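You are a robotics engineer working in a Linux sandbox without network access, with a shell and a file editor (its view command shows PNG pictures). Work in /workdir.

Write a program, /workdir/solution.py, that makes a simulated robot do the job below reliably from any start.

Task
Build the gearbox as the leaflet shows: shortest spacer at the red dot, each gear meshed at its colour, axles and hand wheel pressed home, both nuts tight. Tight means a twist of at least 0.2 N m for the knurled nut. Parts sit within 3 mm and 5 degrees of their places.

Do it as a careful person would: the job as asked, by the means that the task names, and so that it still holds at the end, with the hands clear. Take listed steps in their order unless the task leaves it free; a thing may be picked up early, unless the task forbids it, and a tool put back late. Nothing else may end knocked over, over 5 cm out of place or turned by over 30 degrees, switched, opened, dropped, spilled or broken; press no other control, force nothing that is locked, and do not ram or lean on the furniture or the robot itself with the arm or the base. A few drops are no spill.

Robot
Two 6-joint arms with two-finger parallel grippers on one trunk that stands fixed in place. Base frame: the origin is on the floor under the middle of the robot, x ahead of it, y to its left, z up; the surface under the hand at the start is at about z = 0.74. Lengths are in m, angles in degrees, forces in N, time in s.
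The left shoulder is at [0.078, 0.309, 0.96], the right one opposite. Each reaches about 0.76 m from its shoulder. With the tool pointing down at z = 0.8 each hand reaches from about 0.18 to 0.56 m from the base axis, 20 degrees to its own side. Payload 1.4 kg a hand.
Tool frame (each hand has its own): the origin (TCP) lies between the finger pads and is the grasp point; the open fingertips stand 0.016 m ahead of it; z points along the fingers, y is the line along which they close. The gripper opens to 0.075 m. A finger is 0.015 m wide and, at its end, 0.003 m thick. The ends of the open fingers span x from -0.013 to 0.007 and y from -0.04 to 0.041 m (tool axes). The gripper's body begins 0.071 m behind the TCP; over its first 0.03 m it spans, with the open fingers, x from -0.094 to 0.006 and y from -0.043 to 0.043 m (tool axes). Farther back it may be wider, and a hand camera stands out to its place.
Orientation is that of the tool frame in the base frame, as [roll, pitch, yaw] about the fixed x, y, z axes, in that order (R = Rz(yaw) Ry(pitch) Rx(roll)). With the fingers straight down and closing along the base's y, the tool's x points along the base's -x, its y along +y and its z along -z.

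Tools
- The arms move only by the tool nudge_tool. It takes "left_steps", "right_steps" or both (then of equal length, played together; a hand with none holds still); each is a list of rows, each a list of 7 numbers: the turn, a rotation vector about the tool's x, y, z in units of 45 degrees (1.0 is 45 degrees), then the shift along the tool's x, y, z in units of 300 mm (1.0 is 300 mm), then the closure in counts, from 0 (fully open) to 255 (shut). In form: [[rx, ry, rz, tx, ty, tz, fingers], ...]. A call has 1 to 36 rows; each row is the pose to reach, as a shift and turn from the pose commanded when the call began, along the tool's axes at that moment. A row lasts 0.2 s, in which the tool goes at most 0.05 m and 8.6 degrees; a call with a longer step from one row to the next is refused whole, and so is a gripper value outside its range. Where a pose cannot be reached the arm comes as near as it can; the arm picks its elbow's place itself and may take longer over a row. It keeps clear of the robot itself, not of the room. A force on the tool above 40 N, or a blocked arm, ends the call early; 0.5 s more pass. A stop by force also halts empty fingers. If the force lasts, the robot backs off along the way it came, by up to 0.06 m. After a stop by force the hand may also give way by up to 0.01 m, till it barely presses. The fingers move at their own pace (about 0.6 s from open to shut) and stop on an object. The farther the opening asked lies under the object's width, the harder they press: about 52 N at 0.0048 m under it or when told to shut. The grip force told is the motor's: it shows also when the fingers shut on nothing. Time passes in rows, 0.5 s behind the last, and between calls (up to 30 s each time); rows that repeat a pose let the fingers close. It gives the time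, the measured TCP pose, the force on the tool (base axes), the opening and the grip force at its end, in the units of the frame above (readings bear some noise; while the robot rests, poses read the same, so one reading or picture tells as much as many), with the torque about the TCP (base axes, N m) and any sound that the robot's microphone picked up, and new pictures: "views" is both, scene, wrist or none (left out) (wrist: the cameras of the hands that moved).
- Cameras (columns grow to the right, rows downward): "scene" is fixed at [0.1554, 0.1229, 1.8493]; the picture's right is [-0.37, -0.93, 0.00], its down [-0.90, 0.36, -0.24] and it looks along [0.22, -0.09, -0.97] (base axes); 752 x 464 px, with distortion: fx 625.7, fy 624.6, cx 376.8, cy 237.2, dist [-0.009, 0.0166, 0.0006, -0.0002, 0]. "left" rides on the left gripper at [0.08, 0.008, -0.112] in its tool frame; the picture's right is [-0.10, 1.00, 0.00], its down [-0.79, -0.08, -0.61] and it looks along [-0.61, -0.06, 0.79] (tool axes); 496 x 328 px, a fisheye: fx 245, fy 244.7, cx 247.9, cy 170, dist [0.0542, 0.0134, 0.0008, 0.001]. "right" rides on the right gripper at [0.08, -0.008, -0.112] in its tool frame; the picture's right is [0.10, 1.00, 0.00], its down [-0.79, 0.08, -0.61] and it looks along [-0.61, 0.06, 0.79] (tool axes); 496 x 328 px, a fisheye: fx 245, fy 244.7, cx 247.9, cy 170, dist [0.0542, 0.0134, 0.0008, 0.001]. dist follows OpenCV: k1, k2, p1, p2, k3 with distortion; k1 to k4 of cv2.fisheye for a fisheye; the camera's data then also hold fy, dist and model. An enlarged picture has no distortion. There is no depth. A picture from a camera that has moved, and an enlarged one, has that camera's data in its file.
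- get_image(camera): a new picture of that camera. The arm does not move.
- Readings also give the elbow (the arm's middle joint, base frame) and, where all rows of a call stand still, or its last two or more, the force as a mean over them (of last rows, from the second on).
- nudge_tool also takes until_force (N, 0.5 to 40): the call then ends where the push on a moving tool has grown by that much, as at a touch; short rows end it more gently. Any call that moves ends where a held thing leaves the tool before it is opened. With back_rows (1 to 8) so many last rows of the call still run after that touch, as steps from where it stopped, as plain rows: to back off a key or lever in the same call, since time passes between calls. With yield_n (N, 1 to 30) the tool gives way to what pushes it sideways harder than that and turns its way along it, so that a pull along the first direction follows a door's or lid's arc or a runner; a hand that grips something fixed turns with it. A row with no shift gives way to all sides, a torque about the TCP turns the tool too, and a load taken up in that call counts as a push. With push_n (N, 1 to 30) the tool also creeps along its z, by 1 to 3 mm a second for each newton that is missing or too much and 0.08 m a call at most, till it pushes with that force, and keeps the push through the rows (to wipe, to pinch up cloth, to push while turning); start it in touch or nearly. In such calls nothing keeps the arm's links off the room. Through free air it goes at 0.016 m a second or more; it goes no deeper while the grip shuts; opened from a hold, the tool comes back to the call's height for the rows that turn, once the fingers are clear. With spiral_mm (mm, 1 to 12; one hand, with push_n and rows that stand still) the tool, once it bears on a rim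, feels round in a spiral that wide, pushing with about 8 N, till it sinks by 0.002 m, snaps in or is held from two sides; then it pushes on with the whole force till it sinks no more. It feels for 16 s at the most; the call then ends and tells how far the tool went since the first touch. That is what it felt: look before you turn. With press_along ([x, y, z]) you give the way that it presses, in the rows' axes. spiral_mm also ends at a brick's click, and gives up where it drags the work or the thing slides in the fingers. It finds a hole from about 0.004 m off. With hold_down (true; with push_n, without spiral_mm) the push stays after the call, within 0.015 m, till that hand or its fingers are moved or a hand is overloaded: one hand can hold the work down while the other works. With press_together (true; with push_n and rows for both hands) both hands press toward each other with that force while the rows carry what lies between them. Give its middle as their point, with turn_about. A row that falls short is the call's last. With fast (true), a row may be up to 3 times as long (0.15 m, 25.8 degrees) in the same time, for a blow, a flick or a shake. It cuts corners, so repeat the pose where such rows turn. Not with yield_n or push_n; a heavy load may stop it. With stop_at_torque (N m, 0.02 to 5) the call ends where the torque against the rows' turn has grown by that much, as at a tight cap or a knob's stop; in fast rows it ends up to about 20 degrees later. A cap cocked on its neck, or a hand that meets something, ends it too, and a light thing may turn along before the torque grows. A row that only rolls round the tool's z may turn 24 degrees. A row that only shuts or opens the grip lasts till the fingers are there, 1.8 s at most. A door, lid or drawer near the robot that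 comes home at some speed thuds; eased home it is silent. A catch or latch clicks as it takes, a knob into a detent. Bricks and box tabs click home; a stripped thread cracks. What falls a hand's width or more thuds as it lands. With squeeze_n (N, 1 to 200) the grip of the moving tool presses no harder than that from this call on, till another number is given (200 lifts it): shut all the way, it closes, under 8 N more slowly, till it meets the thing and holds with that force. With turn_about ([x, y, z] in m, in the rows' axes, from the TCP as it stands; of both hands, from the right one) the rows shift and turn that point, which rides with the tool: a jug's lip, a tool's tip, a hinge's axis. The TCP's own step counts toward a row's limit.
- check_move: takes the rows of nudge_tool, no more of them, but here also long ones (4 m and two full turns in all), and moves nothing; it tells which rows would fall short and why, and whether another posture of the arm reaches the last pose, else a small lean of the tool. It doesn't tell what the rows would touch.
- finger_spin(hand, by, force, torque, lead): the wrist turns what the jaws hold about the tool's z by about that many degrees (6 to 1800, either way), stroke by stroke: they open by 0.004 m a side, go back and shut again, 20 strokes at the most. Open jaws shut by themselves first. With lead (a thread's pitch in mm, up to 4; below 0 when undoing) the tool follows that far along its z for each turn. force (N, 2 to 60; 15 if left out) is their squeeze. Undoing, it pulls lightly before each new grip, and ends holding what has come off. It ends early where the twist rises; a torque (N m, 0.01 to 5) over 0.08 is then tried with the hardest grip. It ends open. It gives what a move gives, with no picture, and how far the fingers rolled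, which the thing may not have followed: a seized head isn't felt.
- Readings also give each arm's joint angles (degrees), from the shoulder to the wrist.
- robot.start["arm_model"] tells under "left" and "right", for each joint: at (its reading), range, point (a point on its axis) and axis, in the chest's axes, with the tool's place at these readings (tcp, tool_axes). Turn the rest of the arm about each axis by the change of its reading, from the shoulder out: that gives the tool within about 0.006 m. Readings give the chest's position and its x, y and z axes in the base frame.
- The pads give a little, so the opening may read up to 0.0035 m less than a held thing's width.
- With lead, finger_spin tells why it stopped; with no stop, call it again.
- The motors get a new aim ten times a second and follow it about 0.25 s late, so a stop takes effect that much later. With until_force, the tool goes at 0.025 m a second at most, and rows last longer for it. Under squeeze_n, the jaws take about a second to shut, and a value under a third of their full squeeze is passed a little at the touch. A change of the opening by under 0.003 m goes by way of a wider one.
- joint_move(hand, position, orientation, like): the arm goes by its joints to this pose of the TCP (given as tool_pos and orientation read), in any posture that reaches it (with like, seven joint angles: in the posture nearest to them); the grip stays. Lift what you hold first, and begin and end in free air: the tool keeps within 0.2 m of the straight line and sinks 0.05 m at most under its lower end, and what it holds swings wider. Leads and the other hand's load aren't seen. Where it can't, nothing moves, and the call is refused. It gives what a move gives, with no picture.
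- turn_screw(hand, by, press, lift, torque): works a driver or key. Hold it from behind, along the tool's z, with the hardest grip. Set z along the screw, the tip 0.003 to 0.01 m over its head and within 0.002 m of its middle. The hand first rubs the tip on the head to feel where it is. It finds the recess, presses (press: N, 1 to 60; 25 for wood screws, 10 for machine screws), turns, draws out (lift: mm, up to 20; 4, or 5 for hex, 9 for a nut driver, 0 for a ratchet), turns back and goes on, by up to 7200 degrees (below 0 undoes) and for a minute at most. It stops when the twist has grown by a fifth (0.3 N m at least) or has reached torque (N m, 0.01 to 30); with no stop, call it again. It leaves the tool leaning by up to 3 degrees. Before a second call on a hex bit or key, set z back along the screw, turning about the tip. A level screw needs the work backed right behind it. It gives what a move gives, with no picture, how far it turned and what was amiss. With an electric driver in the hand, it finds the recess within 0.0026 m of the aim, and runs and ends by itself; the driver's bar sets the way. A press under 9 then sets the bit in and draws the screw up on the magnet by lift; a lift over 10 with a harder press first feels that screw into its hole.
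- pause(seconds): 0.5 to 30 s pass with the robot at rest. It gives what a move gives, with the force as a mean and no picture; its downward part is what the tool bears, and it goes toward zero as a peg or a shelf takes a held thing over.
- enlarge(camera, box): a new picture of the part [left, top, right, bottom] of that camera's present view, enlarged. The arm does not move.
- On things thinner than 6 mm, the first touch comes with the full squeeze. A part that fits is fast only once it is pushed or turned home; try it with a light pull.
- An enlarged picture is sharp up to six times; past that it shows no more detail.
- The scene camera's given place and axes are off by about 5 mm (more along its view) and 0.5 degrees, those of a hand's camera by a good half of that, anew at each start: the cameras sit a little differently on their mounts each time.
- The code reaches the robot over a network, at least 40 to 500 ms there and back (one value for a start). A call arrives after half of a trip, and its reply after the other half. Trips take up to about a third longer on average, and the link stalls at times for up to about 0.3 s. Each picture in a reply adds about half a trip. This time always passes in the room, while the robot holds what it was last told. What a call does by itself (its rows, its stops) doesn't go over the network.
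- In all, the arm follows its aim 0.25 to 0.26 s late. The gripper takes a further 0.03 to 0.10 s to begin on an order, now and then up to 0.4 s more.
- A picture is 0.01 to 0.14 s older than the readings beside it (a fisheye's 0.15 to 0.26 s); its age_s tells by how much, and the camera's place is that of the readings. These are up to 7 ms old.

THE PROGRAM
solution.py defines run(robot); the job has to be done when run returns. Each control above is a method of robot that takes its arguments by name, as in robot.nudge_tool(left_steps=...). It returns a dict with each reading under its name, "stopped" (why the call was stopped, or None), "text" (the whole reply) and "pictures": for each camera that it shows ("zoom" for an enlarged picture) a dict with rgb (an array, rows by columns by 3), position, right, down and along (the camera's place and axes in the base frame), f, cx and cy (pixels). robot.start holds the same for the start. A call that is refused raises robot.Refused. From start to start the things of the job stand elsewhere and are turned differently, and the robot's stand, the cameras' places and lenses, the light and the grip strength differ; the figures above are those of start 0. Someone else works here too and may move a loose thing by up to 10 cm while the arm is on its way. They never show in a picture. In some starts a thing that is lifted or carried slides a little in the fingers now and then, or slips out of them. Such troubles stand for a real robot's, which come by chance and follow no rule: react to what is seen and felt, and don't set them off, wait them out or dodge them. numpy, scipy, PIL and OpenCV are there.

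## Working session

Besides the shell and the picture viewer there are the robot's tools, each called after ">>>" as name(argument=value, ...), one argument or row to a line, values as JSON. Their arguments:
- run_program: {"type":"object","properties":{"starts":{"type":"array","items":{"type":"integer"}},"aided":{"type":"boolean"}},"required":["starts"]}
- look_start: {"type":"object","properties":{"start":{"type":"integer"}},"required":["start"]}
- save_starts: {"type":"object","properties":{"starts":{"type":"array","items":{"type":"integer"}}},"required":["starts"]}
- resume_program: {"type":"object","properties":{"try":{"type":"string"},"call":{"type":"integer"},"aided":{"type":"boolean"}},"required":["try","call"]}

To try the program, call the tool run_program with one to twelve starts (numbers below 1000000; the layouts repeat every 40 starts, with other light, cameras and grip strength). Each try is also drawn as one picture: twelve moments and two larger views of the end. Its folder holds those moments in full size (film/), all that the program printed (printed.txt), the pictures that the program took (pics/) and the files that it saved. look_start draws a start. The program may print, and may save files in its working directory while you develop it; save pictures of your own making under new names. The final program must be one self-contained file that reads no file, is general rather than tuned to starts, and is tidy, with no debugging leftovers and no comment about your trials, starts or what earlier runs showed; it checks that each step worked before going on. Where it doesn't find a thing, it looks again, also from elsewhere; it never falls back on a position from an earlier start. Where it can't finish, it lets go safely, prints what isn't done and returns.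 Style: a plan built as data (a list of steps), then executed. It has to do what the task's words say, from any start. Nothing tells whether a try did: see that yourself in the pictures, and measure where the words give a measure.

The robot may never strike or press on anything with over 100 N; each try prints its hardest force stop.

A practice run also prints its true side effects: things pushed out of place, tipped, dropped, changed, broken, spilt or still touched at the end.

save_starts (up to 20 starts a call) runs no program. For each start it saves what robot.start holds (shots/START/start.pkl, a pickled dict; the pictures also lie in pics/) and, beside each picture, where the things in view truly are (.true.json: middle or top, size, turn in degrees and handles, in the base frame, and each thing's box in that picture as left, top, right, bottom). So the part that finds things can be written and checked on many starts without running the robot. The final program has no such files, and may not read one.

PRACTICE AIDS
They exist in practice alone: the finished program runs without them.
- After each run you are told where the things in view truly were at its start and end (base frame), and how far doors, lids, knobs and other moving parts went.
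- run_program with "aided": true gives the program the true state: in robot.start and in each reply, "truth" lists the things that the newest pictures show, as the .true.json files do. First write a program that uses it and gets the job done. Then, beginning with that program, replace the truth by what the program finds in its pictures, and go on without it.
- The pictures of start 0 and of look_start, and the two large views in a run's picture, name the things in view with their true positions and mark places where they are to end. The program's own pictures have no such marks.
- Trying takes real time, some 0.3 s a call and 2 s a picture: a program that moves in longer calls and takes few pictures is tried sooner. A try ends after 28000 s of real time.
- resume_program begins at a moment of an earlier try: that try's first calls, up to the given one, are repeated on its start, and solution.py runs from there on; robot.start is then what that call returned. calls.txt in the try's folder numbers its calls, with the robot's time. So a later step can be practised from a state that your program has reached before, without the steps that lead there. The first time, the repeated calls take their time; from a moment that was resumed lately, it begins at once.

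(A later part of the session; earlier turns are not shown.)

View /tmp/a.png

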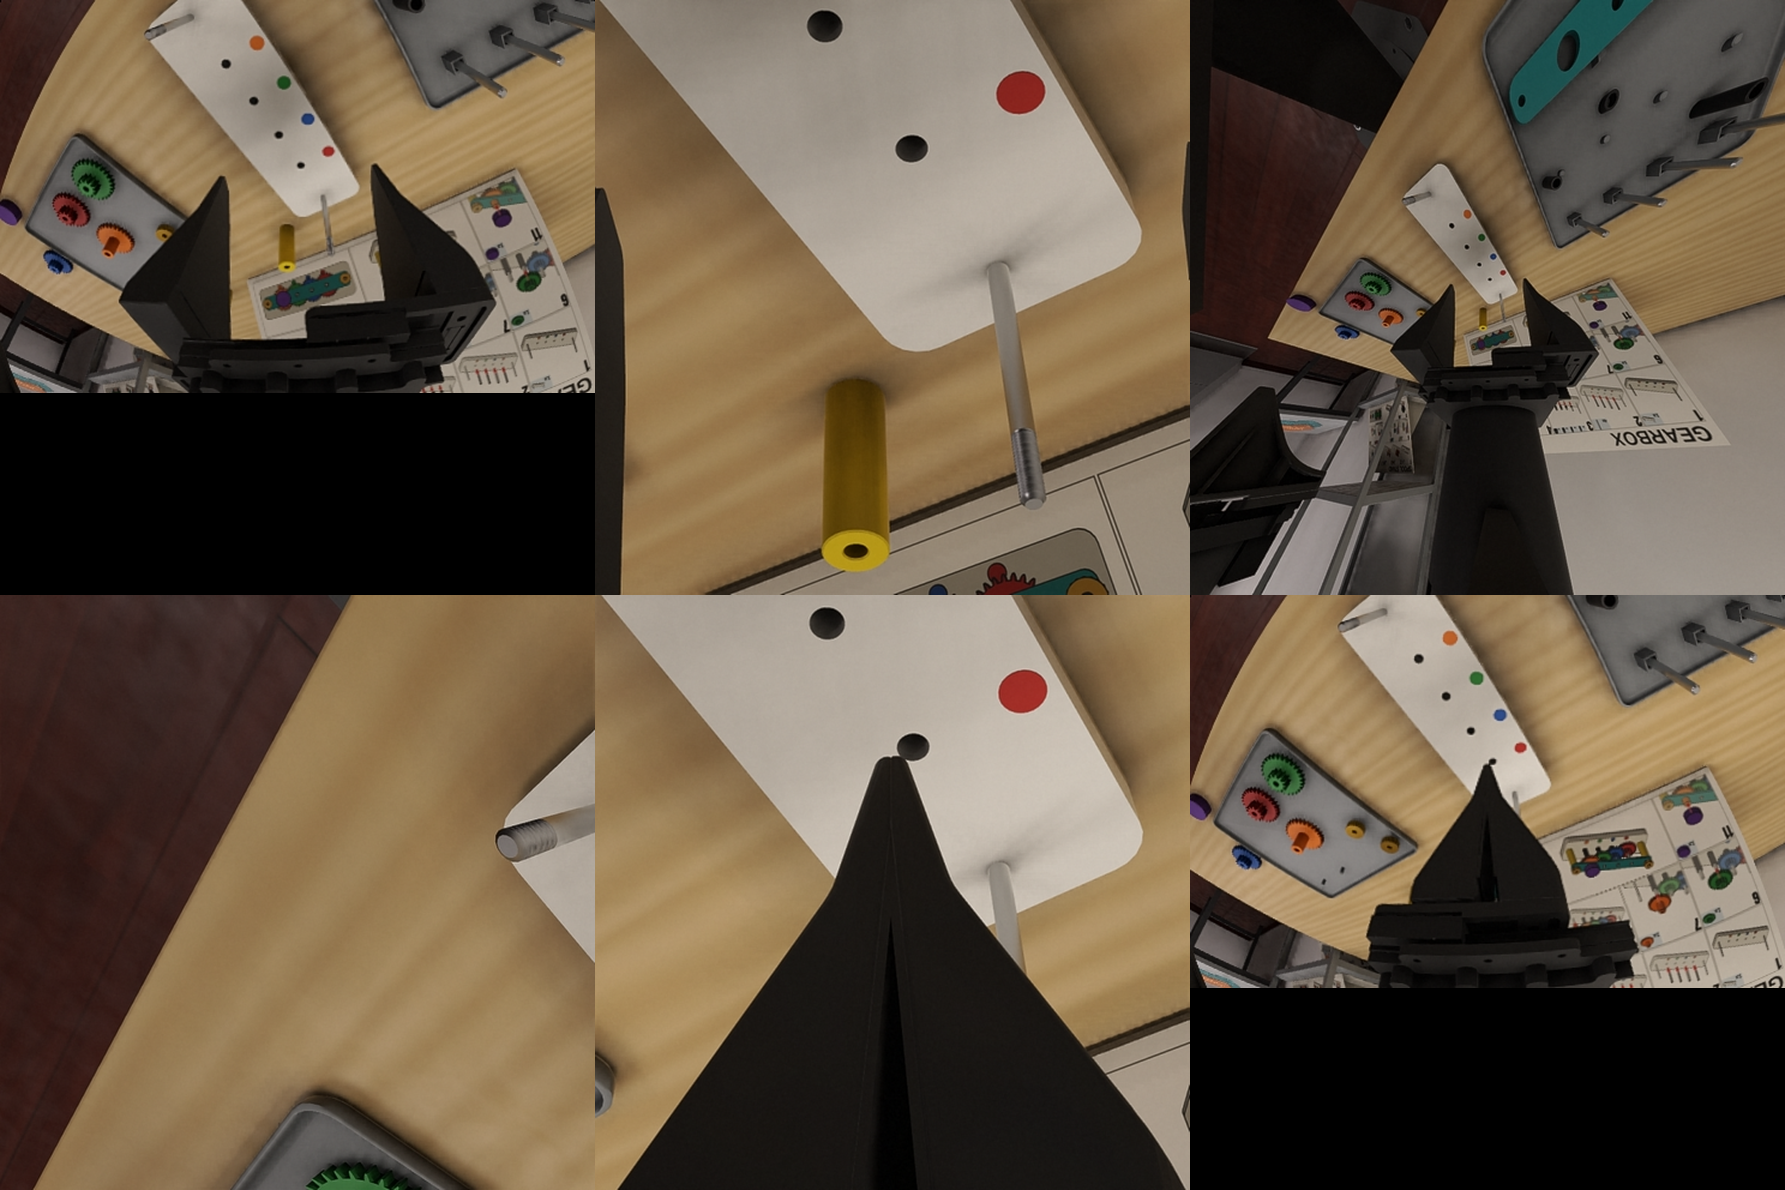

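```bash
cd /workdir; mkdir -p dev; cat > dev/lib0.py <<'E'
import numpy as np, pickle, time, cv2
from scipy.spatial.transform import Rotation as Rot
def rv(v): return cv2.Rodrigues(np.asarray(v,float))[0]
def logr(R): return Rot.from_matrix(R).as_rotvec()
def Rz(d): return rv([0,0,np.radians(d)])
def Rt(yaw,lean=0,side=0):
    return Rz(yaw)@np.diag([-1.,1,-1])@rv([0,-np.radians(lean),0])@rv([np.radians(side),0,0])
def eul(R): return Rot.from_matrix(R).as_euler('xyz',degrees=True).tolist()
def uneul(e): return Rot.from_euler('xyz',e,degrees=True).as_matrix()
J=[0,1,3,4,5,6]
class Kin:
    def __init__(s,start,h):
        m=start['arm_model'][h]; c=np.array(start['chest position'])
        s.q0=np.radians(m['at'])[J]; s.lim=np.radians(m['range'])[J]
        s.pt=np.array(m['point'])[J]+c; s.ax=np.array(m['axis'])[J]; s.ax/=np.linalg.norm(s.ax,axis=1)[:,None]
        s.tcp=np.array(m['tcp'])+c; s.R=Rot.from_matrix(np.array(m['tool_axes']).T).as_matrix()
    def fk(s,q):
        R=np.eye(3); t=np.zeros(3); P=[];A=[]
        for i in range(6):
            P.append(R@s.pt[i]+t); A.append(R@s.ax[i])
            Ri=rv(s.ax[i]*(q[i]-s.q0[i])); t=t+R@(s.pt[i]-Ri@s.pt[i]); R=R@Ri
        return R@s.tcp+t,R@s.R,np.array(P),np.array(A)
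    def ik(s,p,R,q=None):
        q=s.q0.copy() if q is None else q.copy()
        for it in range(60):
            p1,R1,P,A=s.fk(q)
            e=np.r_[p-p1,0.2*logr(R@R1.T)]
            if np.linalg.norm(e)<1e-6: break
            Jm=np.vstack([np.cross(A,p1-P).T,0.2*A.T])
            dq=np.linalg.solve(Jm.T@Jm+1e-5*np.eye(6),Jm.T@e)
            dq*=min(1,0.4/np.abs(dq).max())
            q=np.clip(q+dq,s.lim[:,0],s.lim[:,1])
        return q,np.linalg.norm(e)
def camRt(p): return Rot.from_matrix(np.array([p['right'],p['down'],p['along']]).T).as_matrix(),np.array(p['position'],float)
def projc(p,X):
    X=np.atleast_2d(X)
    if p.get('model')=='fisheye':
        r=np.hypot(X[:,0],X[:,1])+1e-12; th=np.arctan2(r,X[:,2]); k=p['dist']
        d=th*(1+k[0]*th**2+k[1]*th**4+k[2]*th**6+k[3]*th**8)/r
        return np.c_[p['f']*X[:,0]*d+p['cx'],p['fy']*X[:,1]*d+p['cy']]
    return np.c_[p['f']*X[:,0]/X[:,2]+p['cx'],p.get('fy',p['f'])*X[:,1]/X[:,2]+p['cy']]
def proj(p,X):
    R,t=camRt(p); return projc(p,(np.atleast_2d(X)-t)@R)
def strip(r): return {k:v for k,v in r.items() if k!='pictures'}
E
cat > solution.py <<'E'
import sys; sys.path.insert(0,'/workdir/dev')
from lib0 import *
def run(robot):
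    rng=np.random.default_rng(1)
    b=[t for t in robot.start['truth'] if t['name']=='gearbox base'][0]
    B=np.array([[x,y,z] for x in (-.13,.13) for y in (-.045,.045) for z in (0.76,)]+[[-.11,0,.845],[.11,0,.845]])@Rz(b['yaw']).T+np.r_[b['centre'][:2],0]
    log=[]
    for h,sg in (('right',-1),('left',1)):
        robot.joint_move(hand=h,position=[0.28,sg*0.45,0.97],orientation=eul(Rt(0)))
    for h,sg in (('left',1),('right',-1)):
        K=Kin(robot.start,h); p0=robot.start['pictures'][h]
        Rc,tc=camRt(p0); R0=uneul(robot.start[h+'_orientation']); Rm=R0.T@Rc; tm=R0.T@(tc-robot.start[h+'_tool_pos'])
        n=0
        while n<26:
            p=np.array([b['centre'][0]+rng.uniform(-.14,.1),b['centre'][1]+sg*rng.uniform(-.08,.22),rng.uniform(.885,.98)])
            R=Rt(-sg*30+rng.uniform(-100,100),rng.uniform(-12,25),rng.uniform(-10,10))
            q,e=K.ik(p,R)
            if e>1e-4 or np.degrees(np.minimum(q-K.lim[:,0],K.lim[:,1]-q)).min()<6: continue
            X=(B-(p+R@tm))@(R@Rm)
            uv=projc(p0,X)
            if uv[:,0].min()<15 or uv[:,0].max()>480 or uv[:,1].min()<5 or uv[:4,1].max()>215: continue
            try: r=robot.joint_move(hand=h,position=p.tolist(),orientation=eul(R))
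            except robot.Refused as e: print(e); continue
            n+=1
            r=robot.pause(seconds=0.5)
            g=robot.get_image(camera=h)
            box=[max(0,uv[:,0].min()-20),max(0,uv[:,1].min()-20),min(496,uv[:,0].max()+20),min(328,uv[:,1].max()+20)]
            z=robot.enlarge(camera=h,box=[int(v) for v in box])
            log.append(dict(h=h,r=strip(r),w=g['pictures'][h],z=z['pictures']['zoom'],cmd=(p,R)))
        robot.joint_move(hand=h,position=[0.28,sg*0.45,0.97],orientation=eul(Rt(0)))
    pickle.dump(dict(start=robot.start,log=log),open('log.pkl','wb'))
E
```

```text
(no output)
```

>>> run_program(
  starts=[0,18,12],
  aided=true,
)

```text
start 0: the program ran to its end; ended at 139 s after 212 calls; force stops 0; side effects: none; picture: runs/004_start0/film.png
truly, at the start (base frame, m): gearbox base middle [0.424, 0.061, 0.792], turned 174.0 degrees; shortest spacer middle [0.383, 0.295, 0.75], turned 178.0 degrees; red gearbox gear middle [0.346, -0.237, 0.755], turned -90.0 degrees; short spacer middle [0.314, 0.5, 0.752], turned 44.0 degrees; blue gearbox gear middle [0.377, -0.406, 0.751], turned 102.0 degrees; long spacer middle [0.41, 0.215, 0.762], turned -141.0 degrees; green gearbox gear middle [0.346, -0.157, 0.755], turned -90.0 degrees; longest spacer middle [0.454, 0.383, 0.768], turned 7.0 degrees; orange gearbox gear middle [0.421, -0.232, 0.761], turned -90.0 degrees; gearbox pillar middle [0.62, -0.204, 0.771], turned 31.0 degrees; gearbox pillar middle [0.565, -0.028, 0.771], turned -160.0 degrees; gearbox bridge middle [0.329, 0.322, 0.759], turned -92.0 degrees; steel axle middle [0.487, 0.396, 0.788], turned -92.0 degrees; steel axle middle [0.485, 0.342, 0.788], turned -92.0 degrees; steel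 axle middle [0.483, 0.287, 0.788], turned -92.0 degrees; steel axle middle [0.481, 0.232, 0.788], turned -92.0 degrees
truly, at the end (base frame, m): gearbox base middle [0.424, 0.061, 0.792], turned 174.0 degrees; shortest spacer middle [0.383, 0.295, 0.75], turned 178.0 degrees; red gearbox gear middle [0.346, -0.237, 0.755], turned -90.0 degrees; blue gearbox gear middle [0.377, -0.406, 0.751], turned 102.0 degrees; long spacer middle [0.41, 0.215, 0.762], turned -141.0 degrees; green gearbox gear middle [0.346, -0.157, 0.755], turned -90.0 degrees; longest spacer middle [0.454, 0.383, 0.768], turned 7.0 degrees; orange gearbox gear middle [0.421, -0.232, 0.761], turned -90.0 degrees; gearbox pillar middle [0.62, -0.204, 0.771], turned 31.0 degrees; gearbox pillar middle [0.565, -0.028, 0.771], turned -160.0 degrees; gearbox bridge middle [0.329, 0.322, 0.759], turned -92.0 degrees; steel axle middle [0.487, 0.396, 0.788], turned -92.0 degrees; steel axle middle [0.485, 0.342, 0.788], turned -92.0 degrees; steel axle middle [0.483, 0.287, 0.788], turned -92.0 degrees; steel axle middle [0.481, 0.232, 0.788], turned -92.0 degrees; knurled nut middle [0.462, -0.152, 0.75], turned 46.0 degrees

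start 18: the program ran to its end; ended at 142 s after 212 calls; force stops 0; side effects: none; picture: runs/004_start18/film.png
truly, at the start (base frame, m): gearbox base middle [0.41, 0.046, 0.792], turned -81.0 degrees; shortest spacer middle [0.408, 0.3, 0.75], turned 124.0 degrees; red gearbox gear middle [0.339, -0.231, 0.755], turned 85.0 degrees; short spacer middle [0.496, 0.512, 0.752], turned -45.0 degrees; blue gearbox gear middle [0.421, -0.317, 0.755], turned -90.0 degrees; long spacer middle [0.409, 0.24, 0.762], turned 137.0 degrees; green gearbox gear middle [0.346, -0.157, 0.755], turned -90.0 degrees; longest spacer middle [0.419, 0.351, 0.768], turned -50.0 degrees; orange gearbox gear middle [0.421, -0.232, 0.761], turned -90.0 degrees; gearbox pillar middle [0.504, -0.296, 0.775], turned -177.0 degrees; gearbox pillar middle [0.503, 0.07, 0.771], turned -156.0 degrees; gearbox bridge middle [0.348, 0.321, 0.759], turned -88.0 degrees; steel axle middle [0.499, 0.407, 0.788], turned -88.0 degrees; steel axle middle [0.501, 0.352, 0.788], turned -88.0 degrees; steel axle middle [0.504, 0.297, 0.788], turned -88.0 degrees; steel axle middle [0.506, 0.242, 0.788], turned -88.0 degrees
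truly, at the end (base frame, m): gearbox base middle [0.41, 0.046, 0.792], turned -81.0 degrees; shortest spacer middle [0.408, 0.3, 0.75], turned 124.0 degrees; red gearbox gear middle [0.339, -0.231, 0.755], turned 85.0 degrees; short spacer middle [0.496, 0.512, 0.752], turned -45.0 degrees; blue gearbox gear middle [0.421, -0.317, 0.755], turned -90.0 degrees; long spacer middle [0.409, 0.24, 0.762], turned 137.0 degrees; green gearbox gear middle [0.346, -0.157, 0.755], turned -90.0 degrees; longest spacer middle [0.419, 0.351, 0.768], turned -50.0 degrees; orange gearbox gear middle [0.421, -0.232, 0.761], turned -90.0 degrees; gearbox pillar middle [0.504, -0.296, 0.775], turned -177.0 degrees; gearbox pillar middle [0.503, 0.07, 0.771], turned -156.0 degrees; gearbox bridge middle [0.348, 0.321, 0.759], turned -88.0 degrees; steel axle middle [0.499, 0.407, 0.788], turned -88.0 degrees; steel axle middle [0.501, 0.352, 0.788], turned -88.0 degrees; steel axle middle [0.504, 0.297, 0.788], turned -88.0 degrees; steel axle middle [0.506, 0.242, 0.788], turned -88.0 degrees

start 12: the program ran to its end; ended at 144 s after 212 calls; force stops 0; side effects: none; picture: runs/004_start12/film.png
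truly, at the start (base frame, m): gearbox base middle [0.379, -0.03, 0.792], turned 40.0 degrees; shortest spacer middle [0.406, 0.252, 0.75], turned -93.0 degrees; red gearbox gear middle [0.346, -0.287, 0.755], turned -90.0 degrees; short spacer middle [0.437, 0.382, 0.756], turned -32.0 degrees; blue gearbox gear middle [0.525, -0.488, 0.751], turned 127.0 degrees; long spacer middle [0.403, 0.198, 0.762], turned -93.0 degrees; green gearbox gear middle [0.266, -0.22, 0.751], turned 162.0 degrees; longest spacer middle [0.421, 0.31, 0.768], turned 21.0 degrees; orange gearbox gear middle [0.452, -0.335, 0.761], turned -90.0 degrees; gearbox pillar middle [0.36, -0.369, 0.775], turned 171.0 degrees; gearbox pillar middle [0.49, -0.265, 0.775], turned -76.0 degrees; gearbox bridge middle [0.323, 0.287, 0.759], turned -93.0 degrees; steel axle middle [0.482, 0.359, 0.788], turned -93.0 degrees; steel axle middle [0.479, 0.304, 0.788], turned -93.0 degrees; steel axle middle [0.476, 0.249, 0.788], turned -93.0 degrees; steel axle middle [0.473, 0.194, 0.788], turned -93.0 degrees
truly, at the end (base frame, m): gearbox base middle [0.379, -0.03, 0.792], turned 40.0 degrees; shortest spacer middle [0.406, 0.252, 0.75], turned -93.0 degrees; red gearbox gear middle [0.346, -0.287, 0.755], turned -90.0 degrees; short spacer middle [0.437, 0.382, 0.756], turned -32.0 degrees; blue gearbox gear middle [0.525, -0.488, 0.751], turned 127.0 degrees; long spacer middle [0.403, 0.198, 0.762], turned -93.0 degrees; green gearbox gear middle [0.266, -0.22, 0.751], turned 162.0 degrees; longest spacer middle [0.421, 0.31, 0.768], turned 21.0 degrees; orange gearbox gear middle [0.452, -0.335, 0.761], turned -90.0 degrees; gearbox pillar middle [0.36, -0.369, 0.775], turned 171.0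 degrees; gearbox pillar middle [0.49, -0.265, 0.775], turned -76.0 degrees; gearbox bridge middle [0.323, 0.287, 0.759], turned -93.0 degrees; steel axle middle [0.482, 0.359, 0.788], turned -93.0 degrees; steel axle middle [0.479, 0.304, 0.788], turned -93.0 degrees; steel axle middle [0.476, 0.249, 0.788], turned -93.0 degrees; steel axle middle [0.473, 0.194, 0.788], turned -93.0 degrees
```

```bash
ls /workdir/runs; df -h /workdir
```

```text
002_start0
003_start0
004_start0
004_start12
004_start18
Filesystem      Size  Used Avail Use% Mounted on
/dev/vda        252G  1.8G   80G   3% /
```

```bash
cd /workdir; cat > dev/viz.py <<'E'
import numpy as np, cv2
from PIL import Image
def grid(ims,cols,out='/tmp/a.png',size=None):
    if size: ims=[cv2.resize(i,(size,int(size*i.shape[0]/i.shape[1])),interpolation=cv2.INTER_AREA if size<i.shape[1] else cv2.INTER_CUBIC) for i in ims]
    w=max(i.shape[1] for i in ims); h=max(i.shape[0] for i in ims); rows=(len(ims)+cols-1)//cols
    m=np.zeros((rows*h,cols*w,3),np.uint8)
    for k,i in enumerate(ims):
        if i.ndim==2: i=np.dstack([i]*3)
        m[(k//cols)*h:(k//cols)*h+i.shape[0],(k%cols)*w:(k%cols)*w+i.shape[1]]=i
    Image.fromarray(m).save(out)
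E
cd dev; python3 - <<'E'
from lib0 import *; from viz import *
ims=[]
for s in (0,18,12):
    D=pickle.load(open(f'../runs/004_start{s}/log.pkl','rb'))
    ims+=[D['log'][k]['z']['rgb'] for k in (0,5,30,40)]
    T={}
    for l in D['log']:
        for t in l['r']['truth']: T[t['name']]=t
    print([T[k] for k in T if 'nut' in k or 'wheel' in k], list(T))
    print({k:v for k,v in D['log'][0]['w'].items() if k!='rgb'})
grid(ims,4,size=440)
for s in range(20):
    d=pickle.load(open(f'../shots/{s}/start.pkl','rb'))
    o=[]
    for h in('left','right'):
        p=d['pictures'][h]; Rc,tc=camRt(p); R0=uneul(d[h+'_orientation'])
        o+=[np.round(R0.T@(tc-d[h+'_tool_pos']),4),np.round(R0.T@Rc[:,2],3),p['f'],p['fy'],p['cx'],p['cy'],p['dist'][0],p['rgb'].shape[1]]
    print(s,*o)
E
```

```text
[] ['gearbox base', 'shortest spacer', 'red gearbox gear', 'short spacer', 'blue gearbox gear', 'long spacer', 'green gearbox gear', 'longest spacer', 'orange gearbox gear', 'gearbox pillar', 'gearbox bridge', 'steel axle']
{'position': array([0.247 , 0.2127, 1.0661]), 'right': array([-0.3745,  0.9206, -0.1105]), 'down': array([0.7473, 0.3703, 0.5516]), 'along': array([ 0.5488,  0.1241, -0.8268]), 'f': 245.0, 'cx': 247.9, 'cy': 170.0, 'fy': 244.7, 'dist': array([0.0542, 0.0134, 0.0008, 0.001 ]), 'model': 'fisheye', 'age_s': 0.211}
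[] ['gearbox base', 'shortest spacer', 'red gearbox gear', 'short spacer', 'blue gearbox gear', 'long spacer', 'green gearbox gear', 'longest spacer', 'orange gearbox gear', 'gearbox pillar', 'gearbox bridge', 'steel axle']
{'position': array([ 0.2934, -0.0191,  1.0383]), 'right': array([-0.3041,  0.944 , -0.1277]), 'down': array([0.5944, 0.2928, 0.749 ]), 'along': array([ 0.7444,  0.1519, -0.6503]), 'f': 245.0, 'cx': 247.9, 'cy': 170.0, 'fy': 244.7, 'dist': array([0.0542, 0.0134, 0.0008, 0.001 ]), 'model': 'fisheye', 'age_s': 0.198}
[] ['gearbox base', 'shortest spacer', 'red gearbox gear', 'short spacer', 'blue gearbox gear', 'long spacer', 'green gearbox gear', 'longest spacer', 'orange gearbox gear', 'gearbox pillar', 'gearbox bridge', 'steel axle']
{'position': array([0.2038, 0.1211, 1.0661]), 'right': array([-0.3727,  0.9214, -0.1096]), 'down': array([0.7511, 0.3689, 0.5475]), 'along': array([ 0.545 ,  0.1217, -0.8296]), 'f': 245.0, 'cx': 247.9, 'cy': 170.0, 'fy': 244.7, 'dist': array([0.0542, 0.0134, 0.0008, 0.001 ]), 'model': 'fisheye', 'age_s': 0.157}
0 [ 0.0801  0.0079 -0.1116] [-0.609 -0.06   0.791] 245.0 244.7 247.9 170.0 0.0542 496 [ 0.0797 -0.0077 -0.1118] [-0.608  0.06   0.791] 245.0 244.7 247.9 170.0 0.0542 496
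1 [ 0.0798  0.0077 -0.112 ] [-0.61 -0.06  0.79] 245.0 244.7 247.9 170.0 0.0542 496 [ 0.0801 -0.008  -0.1121] [-0.61   0.059  0.79 ] 245.0 244.7 247.9 170.0 0.0542 496
2 [ 0.0802  0.0079 -0.1122] [-0.609 -0.06   0.791] 245.0 244.7 247.9 170.0 0.0542 496 [ 0.0797 -0.0077 -0.1121] [-0.609  0.059  0.791] 245.0 244.7 247.9 170.0 0.0542 496
3 [ 0.08    0.0075 -0.1118] [-0.608 -0.06   0.792] 245.0 244.7 247.9 170.0 0.0542 496 [ 0.0803 -0.0076 -0.112 ] [-0.609  0.059  0.791] 245.0 244.7 247.9 170.0 0.0542 496
4 [ 0.0805  0.008  -0.1115] [-0.61 -0.06  0.79] 245.0 244.7 247.9 170.0 0.0542 496 [ 0.0801 -0.0076 -0.1116] [-0.61  0.06  0.79] 245.0 244.7 247.9 170.0 0.0542 496
5 [ 0.0799  0.0078 -0.1121] [-0.609 -0.06   0.791] 245.0 244.7 247.9 170.0 0.0542 496 [ 0.0806 -0.008  -0.1121] [-0.61   0.06   0.791] 245.0 244.7 247.9 170.0 0.0542 496
6 [ 0.0797  0.008  -0.112 ] [-0.607 -0.06   0.792] 245.0 244.7 247.9 170.0 0.0542 496 [ 0.0803 -0.0082 -0.1119] [-0.608  0.06   0.792] 245.0 244.7 247.9 170.0 0.0542 496
7 [ 0.0799  0.0081 -0.1116] [-0.608 -0.06   0.792] 245.0 244.7 247.9 170.0 0.0542 496 [ 0.08   -0.0081 -0.1124] [-0.609  0.057  0.791] 245.0 244.7 247.9 170.0 0.0542 496
8 [ 0.08    0.0079 -0.1117] [-0.609 -0.06   0.791] 245.0 244.7 247.9 170.0 0.0542 496 [ 0.0797 -0.0082 -0.1122] [-0.608  0.059  0.792] 245.0 244.7 247.9 170.0 0.0542 496
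9 [ 0.0799  0.0081 -0.1122] [-0.608 -0.061  0.791] 245.0 244.7 247.9 170.0 0.0542 496 [ 0.0804 -0.0082 -0.112 ] [-0.609  0.059  0.791] 245.0 244.7 247.9 170.0 0.0542 496
10 [ 0.0804  0.0076 -0.1119] [-0.609 -0.061  0.791] 245.0 244.7 247.9 170.0 0.0542 496 [ 0.0799 -0.0076 -0.1121] [-0.608  0.058  0.792] 245.0 244.7 247.9 170.0 0.0542 496
11 [ 0.0799  0.0078 -0.112 ] [-0.608 -0.059  0.792] 245.0 244.7 247.9 170.0 0.0542 496 [ 0.0804 -0.0075 -0.1121] [-0.609  0.06   0.791] 245.0 244.7 247.9 170.0 0.0542 496
12 [ 0.0803  0.008  -0.1117] [-0.608 -0.06   0.792] 245.0 244.7 247.9 170.0 0.0542 496 [ 0.0797 -0.0083 -0.112 ] [-0.608  0.06   0.791] 245.0 244.7 247.9 170.0 0.0542 496
13 [ 0.0793  0.008  -0.1117] [-0.61 -0.06  0.79] 245.0 244.7 247.9 170.0 0.0542 496 [ 0.0804 -0.0084 -0.1119] [-0.61  0.06  0.79] 245.0 244.7 247.9 170.0 0.0542 496
14 [ 0.0804  0.0078 -0.1117] [-0.608 -0.06   0.791] 245.0 244.7 247.9 170.0 0.0542 496 [ 0.0803 -0.0074 -0.1119] [-0.609  0.058  0.791] 245.0 244.7 247.9 170.0 0.0542 496
15 [ 0.0804  0.0075 -0.1118] [-0.608 -0.06   0.792] 245.0 244.7 247.9 170.0 0.0542 496 [ 0.0804 -0.0077 -0.1121] [-0.608  0.059  0.792] 245.0 244.7 247.9 170.0 0.0542 496
16 [ 0.08    0.0078 -0.1118] [-0.611 -0.059  0.79 ] 245.0 244.7 247.9 170.0 0.0542 496 [ 0.0806 -0.0079 -0.1122] [-0.61   0.059  0.79 ] 245.0 244.7 247.9 170.0 0.0542 496
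17 [ 0.0801  0.0077 -0.1117] [-0.608 -0.058  0.792] 245.0 244.7 247.9 170.0 0.0542 496 [ 0.0797 -0.0073 -0.1118] [-0.608  0.061  0.791] 245.0 244.7 247.9 170.0 0.0542 496
18 [ 0.0798  0.0075 -0.112 ] [-0.611 -0.059  0.79 ] 245.0 244.7 247.9 170.0 0.0542 496 [ 0.0804 -0.008  -0.1123] [-0.61   0.062  0.79 ] 245.0 244.7 247.9 170.0 0.0542 496
19 [ 0.0801  0.0076 -0.1115] [-0.611 -0.061  0.79 ] 245.0 244.7 247.9 170.0 0.0542 496 [ 0.0804 -0.0074 -0.1119] [-0.611  0.059  0.79 ] 245.0 244.7 247.9 170.0 0.0542 496
```

View /tmp/a.png

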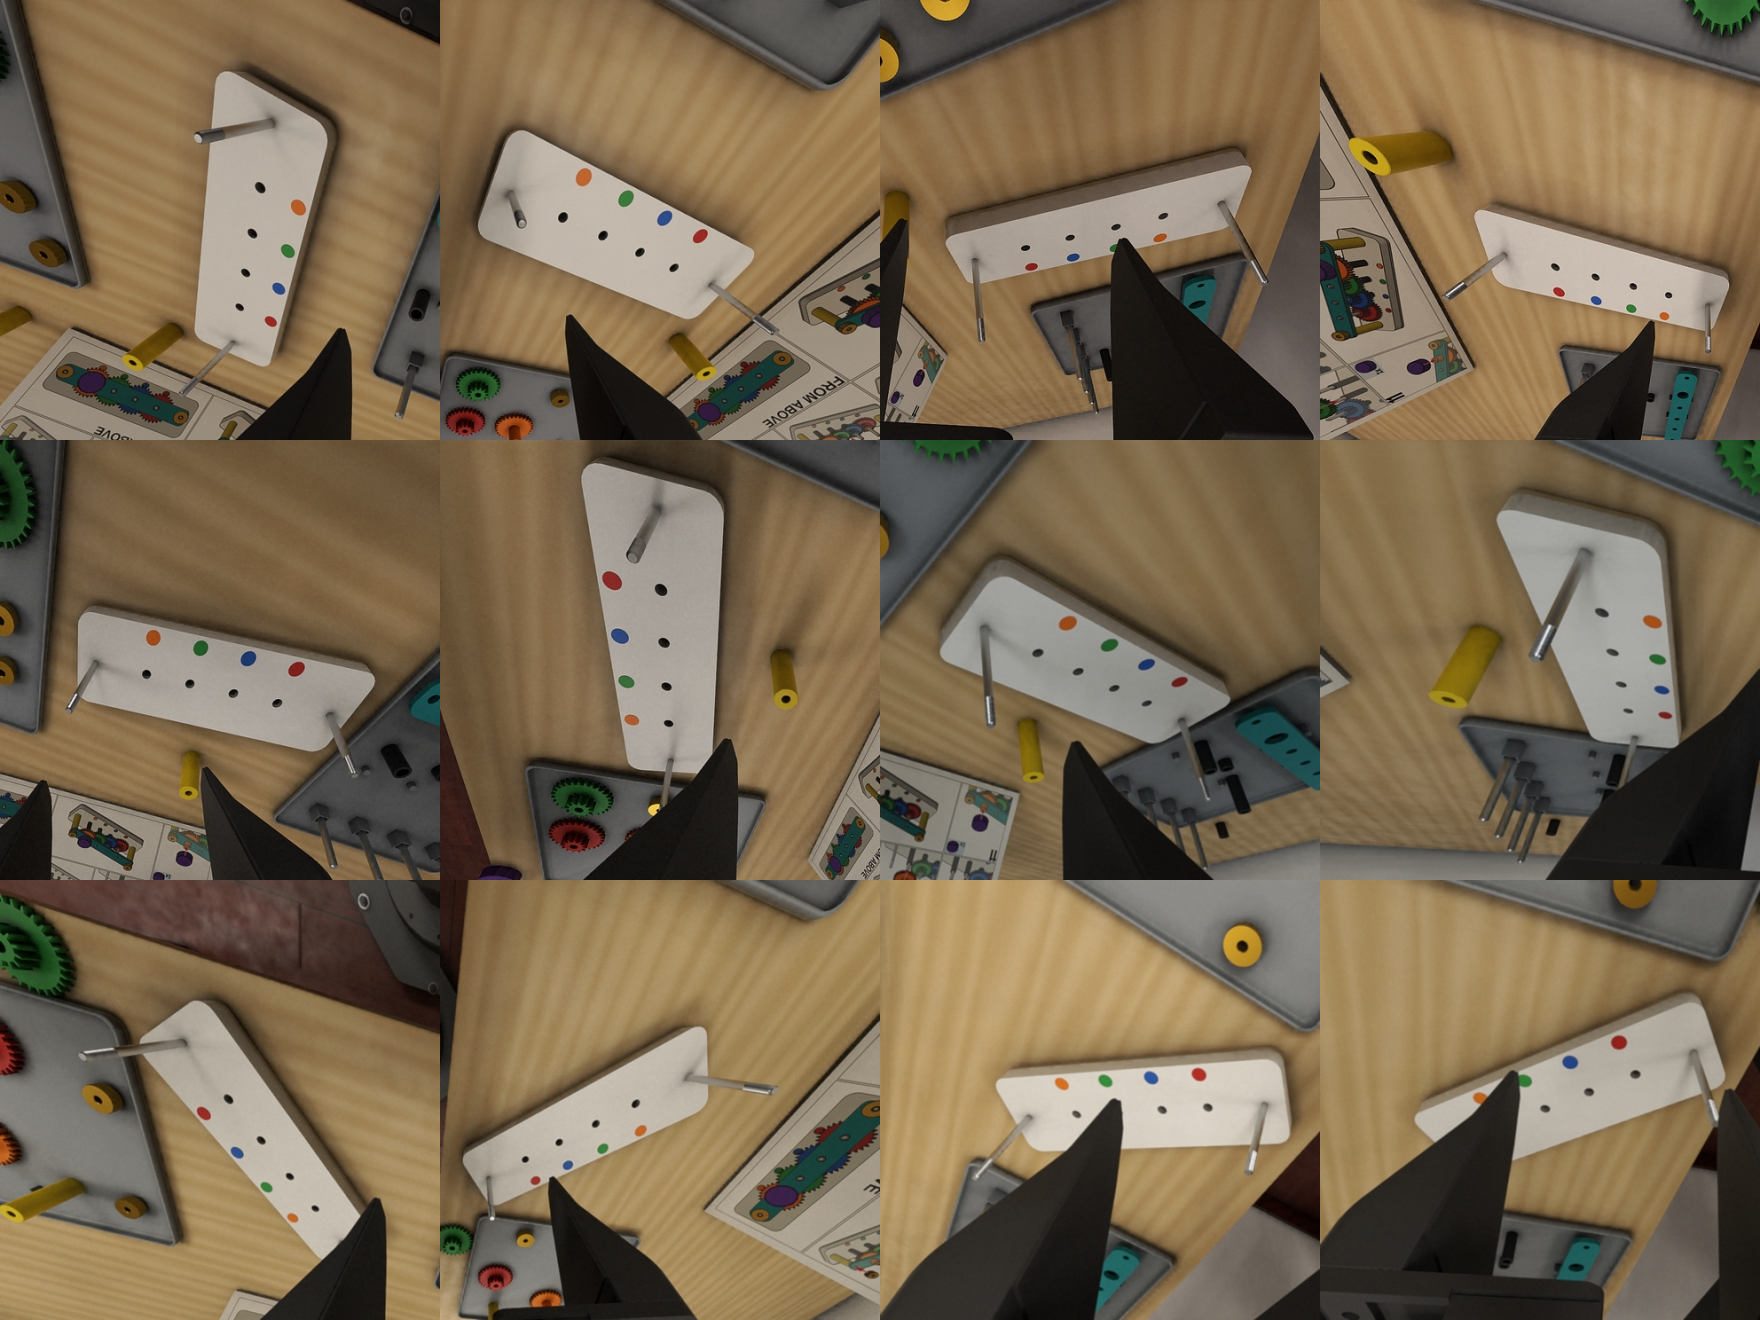

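```bash
cd /workdir/dev; python3 - <<'E'
from lib0 import *; from viz import *
import json
def load(n):
    p=json.load(open(f'../runs/002_start0/pics/{n}_zoom.json')); p['rgb']=np.array(Image.open(f'../runs/002_start0/pics/{n}_zoom.png').convert('RGB')); return p
def rect(p,c,yaw,w,h,s=5000):
    u,v=np.meshgrid(np.arange(int(w*s)),np.arange(int(h*s)))
    X=np.c_[u.ravel()/s-w/2,-(v.ravel()/s-h/2),0*u.ravel()]@Rz(yaw).T+c
    uv=proj(p,X).astype(np.float32)
    im=cv2.remap(p['rgb'],uv[:,0].reshape(u.shape),uv[:,1].reshape(u.shape),cv2.INTER_CUBIC)
    return im
def blobs(im,m,w,h,s=5000):
    n,l,st,c=cv2.connectedComponentsWithStats(m.astype(np.uint8))
    for i in range(1,n):
        if st[i,4]>200: print(np.round([(c[i,0]/s-w/2)*1e3,-(c[i,1]/s-h/2)*1e3,st[i,2]/5,st[i,3]/5,2*np.sqrt(st[i,4]/np.pi)/5],1))
a=rect(load('009'),[.424,.061,.76],174,.32,.12)
g=a.astype(float); m=(g[...,2]>150)&(g[...,0]>150)
blobs(a,m,.32,.12);blobs(a,~m,.32,.12)
b=rect(load('010'),[.329,.322,.762],-92,.32,.08)
g=b.astype(float); m=(g[...,1]-g[...,0]>35)
blobs(b,m,.32,.08);blobs(b,~m,.32,.08)
c=rect(load('011'),[.346,-.2,.752],-90,.32,.09)
Image.fromarray(np.vstack([a,b,c])).save('/tmp/a.png')
E
```

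```text
[ -3.4   2.9 251.6  80.8 155.1]
[-143.1    4.8    4.4    4.2    4.3]
[91.9  4.4  4.8  4.6  4.5]
[  2.2  -2.1 320.  120.  153.7]
[104.6   2.4  27.4  14.   16.5]
[-64.1   2.3   8.4   8.6   8.5]
[-23.5   2.2   8.4   8.6   8.5]
[16.7  2.1  8.2  8.8  8.2]
[57.2  2.   8.2  8.6  8.1]
[-64.1 -28.9  12.4  12.4  12.4]
[-23.5 -29.   12.4  12.2  12.3]
[ 17.1 -29.   12.6  12.6  12.4]
[ 57.6 -29.1  12.8  12.6  12.6]
[ -0.4   1.3 236.4  34.8  96.4]
[ -0.9  -0.5 320.   80.  150. ]
[62.8  1.5 20.2 20.4 20.2]
[-58.3   1.2   9.8  10.    9.7]
[-17.9   1.4   9.8  10.    9.8]
[22.4  1.5  9.8 10.   9.7]
[110.3   1.7   7.8   7.8   7.8]
[-105.8    1.2    7.8    7.8    7.6]
```

View /tmp/a.png

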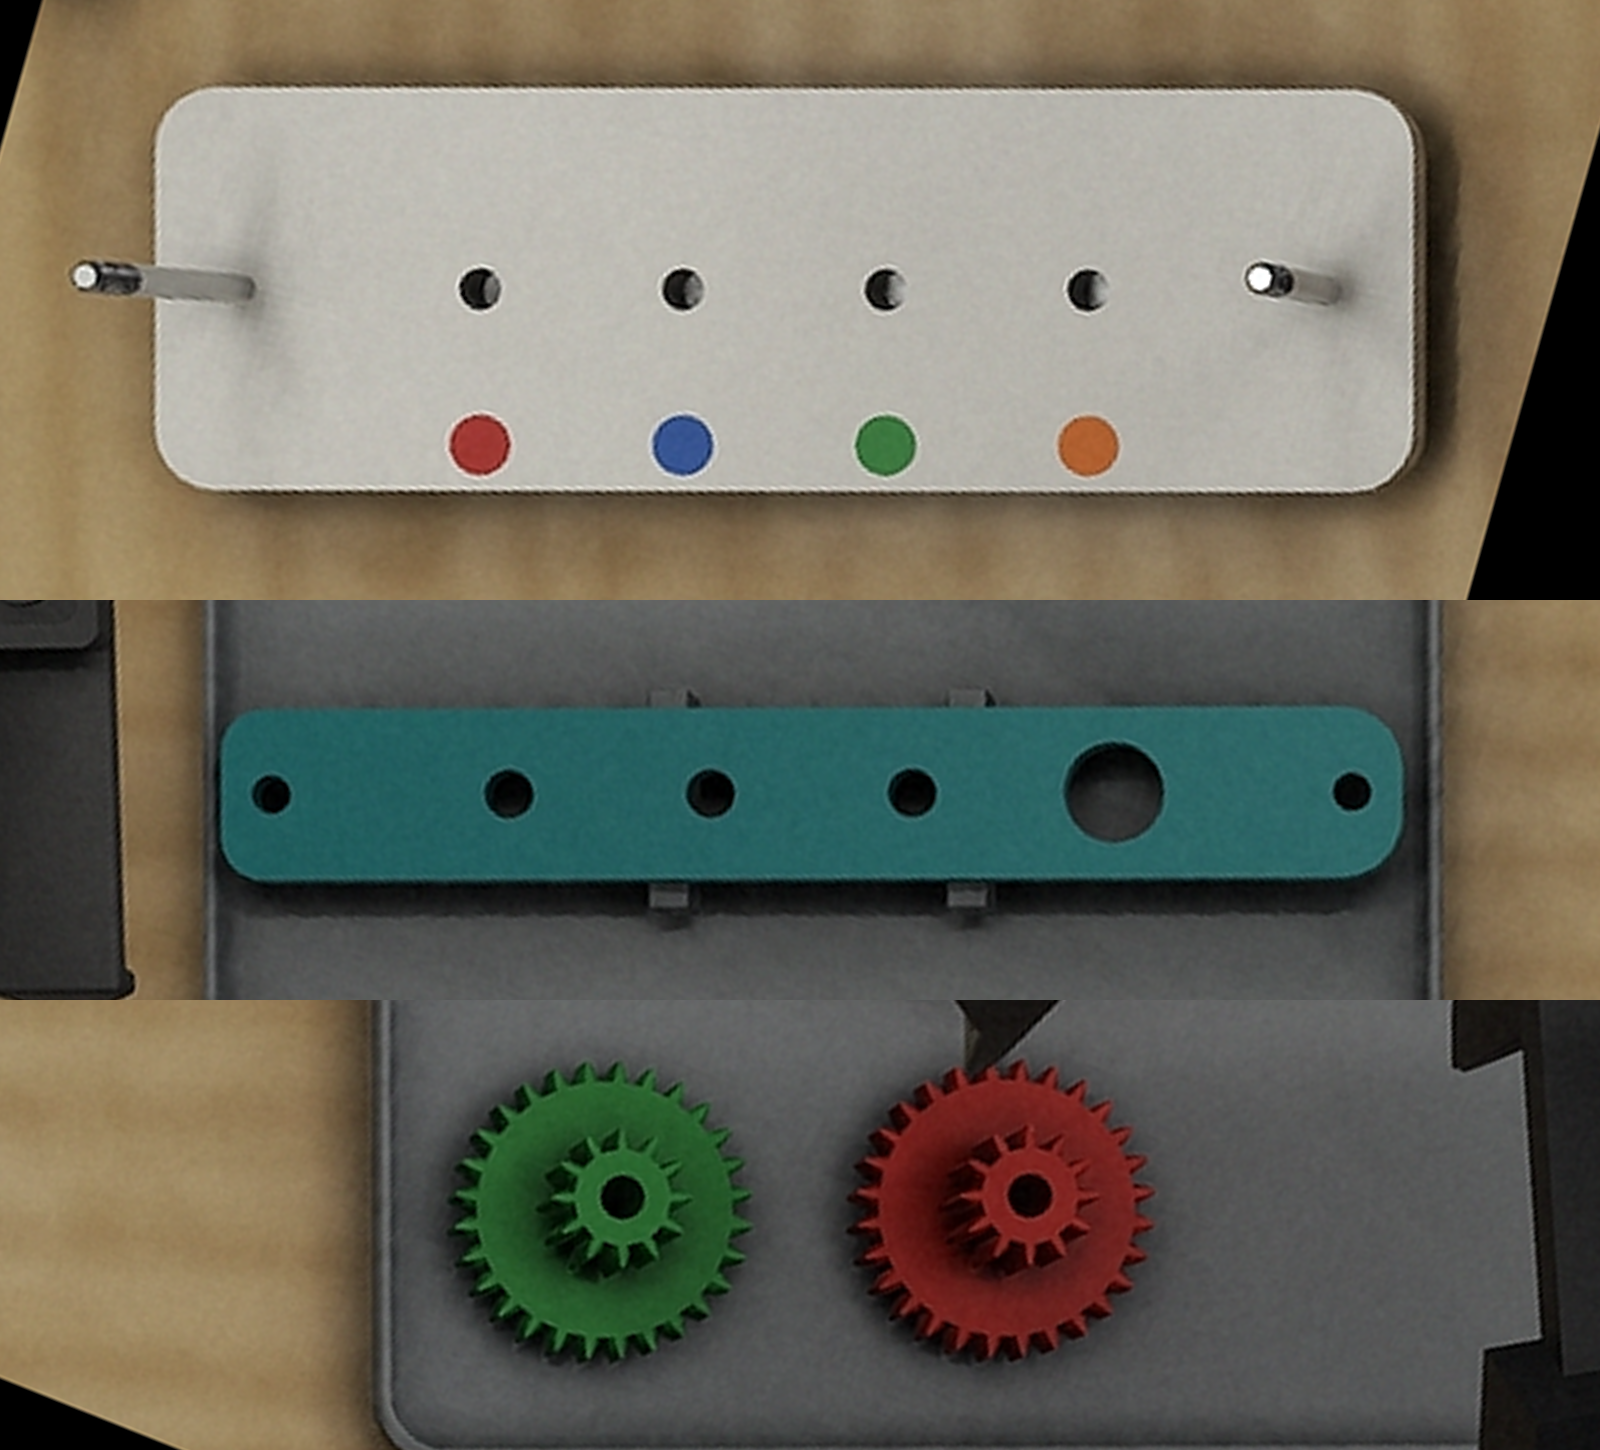

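```bash
cd /workdir/dev; cat > pnp0.py <<'E'
from lib0 import *; from viz import *
from scipy.optimize import least_squares
from scipy.ndimage import map_coordinates
HX=np.array([-1.5,-.5,.5,1.5])*0.0403
def circ(c,r,n):
    a=np.arange(n)*2*np.pi/n; N=np.c_[np.cos(a),np.sin(a),0*a]; return np.array(c)+r*N,N
def rrect(L,W,r,step):
    P=[];N=[]
    for sx,sy,a0 in((1,1,0),(-1,1,90),(-1,-1,180),(1,-1,270)):
        for a in np.radians(a0+np.array([15,45,75])):
            n=np.array([np.cos(a),np.sin(a),0]); P.append(np.array([sx*(L/2-r),sy*(W/2-r),0])+r*n); N.append(n)
    for s in(1,-1):
        for x in np.arange(-L/2+r,L/2-r,step): P.append([x,s*W/2,0]);N.append([0,s,0])
        for y in np.arange(-W/2+r,W/2-r,step): P.append([s*L/2,y,0]);N.append([s,0,0])
    return np.array(P),np.array(N,float)
Ps=[rrect(.25,.08,.012,.003)]+[(P,-N) for P,N in [circ([x,-.031,0],.006,16) for x in HX]+[circ([x,0,0],.0042,12) for x in HX]]]
BP=np.vstack([p[0] for p in Ps]); BN=np.vstack([p[1] for p in Ps]); BG=np.concatenate([[i]*len(p[0]) for i,p in enumerate(Ps)])
def dots(p):
    im=p['rgb'].astype(np.float32); mn=im.min(2); mx=im.max(2)
    white=((mn>0.72*mx)&(mn>0.75*np.percentile(mn,97))).astype(np.uint8)
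    n,l,st,c=cv2.connectedComponentsWithStats(1-white,connectivity=4)
    out={}
    for i in range(1,n):
        if 15<st[i,4]<900 and st[i,4]>0.55*st[i,2]*st[i,3]:
            col=np.median(im[l==i],0); h,s,v=cv2.cvtColor(col[None,None]/255,cv2.COLOR_RGB2HSV)[0,0]
            if s<0.45: continue
            k=0 if(h<10 or h>340) else 3 if h<32 else 2 if 90<h<150 else 1 if 200<h<250 else None
            if k is not None and (k not in out or out[k][1]<st[i,4]): out[k]=(c[i],st[i,4])
    return out
def fit(p,Rb,tb):
    R,t=camRt(p); R=Rb.T@R; t=Rb.T@(t-tb)
    d=dots(p)
    if len(d)<3: return None
    X=np.array([[HX[k],-.031,0] for k in d]); U=np.array([d[k][0] for k in d])
    f=lambda x,X: projc(p,(X-t-x[3:])@(rv(x[:3])@R))
    x=least_squares(lambda x:np.r_[(f(x,X)-U).ravel()/.3,x[:3]/.05,x[3:]/.01],np.zeros(6)).x
    g=cv2.GaussianBlur(p['rgb'].min(2).astype(np.float32),(0,0),0.7)
    for rng in (12,8,4,2,2):
        uv=f(x,BP); T=f(x,BP+1e-4*np.cross([0,0,1],BN))-uv; n=np.c_[T[:,1],-T[:,0]]; n/=np.linalg.norm(n,axis=1)[:,None]
        n*=np.sign(((f(x,BP+1e-4*BN)-uv)*n).sum(1))[:,None]
        s=np.arange(-rng-1,rng+1.01,.25); S=uv[:,None]+s[None,:,None]*n[:,None]
        v=map_coordinates(g,[S[...,1],S[...,0]],order=3,mode='nearest'); dv=v[:,:-4]-v[:,4:]; s=s[2:-2]
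        k=dv[:,1:-1].argmax(1)+1; i=np.arange(len(k)); a,b,c=dv[i,k-1],dv[i,k],dv[i,k+1]
        off=s[k]+.25*np.clip(.5*(a-c)/(a-2*b+c-1e-9),-1,1); ok=(b>8)&(uv.min(1)>3)&(uv.max(1)<492)
        E=uv+off[:,None]*n
        r=least_squares(lambda x:((f(x,BP[ok])-E[ok])*n[ok]).sum(1),x,loss='cauchy',f_scale=rng/8)
        x=r.x
    res=r.fun; mm=1e-4/np.abs(((f(x,BP+1e-4*BN)-f(x,BP))*n).sum(1))[ok]
    return Rb@rv(x[:3])@R,Rb@(t+x[3:])+tb,res,ok,mm
if __name__=='__main__':
    out=[];acc=[]
    for s in (0,18,12):
        D=pickle.load(open(f'../runs/004_start{s}/log.pkl','rb'))
        b=D['start']['truth'][0]; Rb=Rz(b['yaw']); tb=np.r_[b['centre'][:2],.76]
        for l in D['log']:
            o=fit(l['z'],Rb,tb)
            if o is None: continue
            R,t,res,ok,mm=o; R0,t0=camRt(l['z'])
            good=(np.abs(res)<.4).mean()
            if good<.7: continue
            a=np.full(len(ok),np.nan); a[ok]=-res*mm*1e3; acc.append(a)
            out.append(dict(s=s,h=l['h'],R=R,t=t,R0=R0,t0=t0,r=l['r'],K=Kin(D['start'],l['h']),cmd=l['cmd']))
            if s==0 and len(out)%3==0: print(l['h'],round(good,2),np.round(np.median(np.abs(res)),2),np.round(np.degrees(logr(R@R0.T)),2),np.round((t-t0)*1e3,1),l['r'][l['h']+'_joint angles'])
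    pickle.dump(out,open('pnp.pkl','wb')); print(len(out))
    a=np.nanmedian(acc,0)
    for gI in range(9):
        m=BG==gI; A=np.c_[BN[m,:2],np.ones(m.sum())]; print(gI,np.round(np.linalg.lstsq(A,a[m],rcond=None)[0],3))
    print(np.round(a[:12],2))
E
python3 pnp0.py
```

```text
  File "/workdir/dev/pnp0.py", line 16
    Ps=[rrect(.25,.08,.012,.003)]+[(P,-N) for P,N in [circ([x,-.031,0],.006,16) for x in HX]+[circ([x,0,0],.0042,12) for x in HX]]]
                                                                                                                                  ^
SyntaxError: unmatched ']'
```

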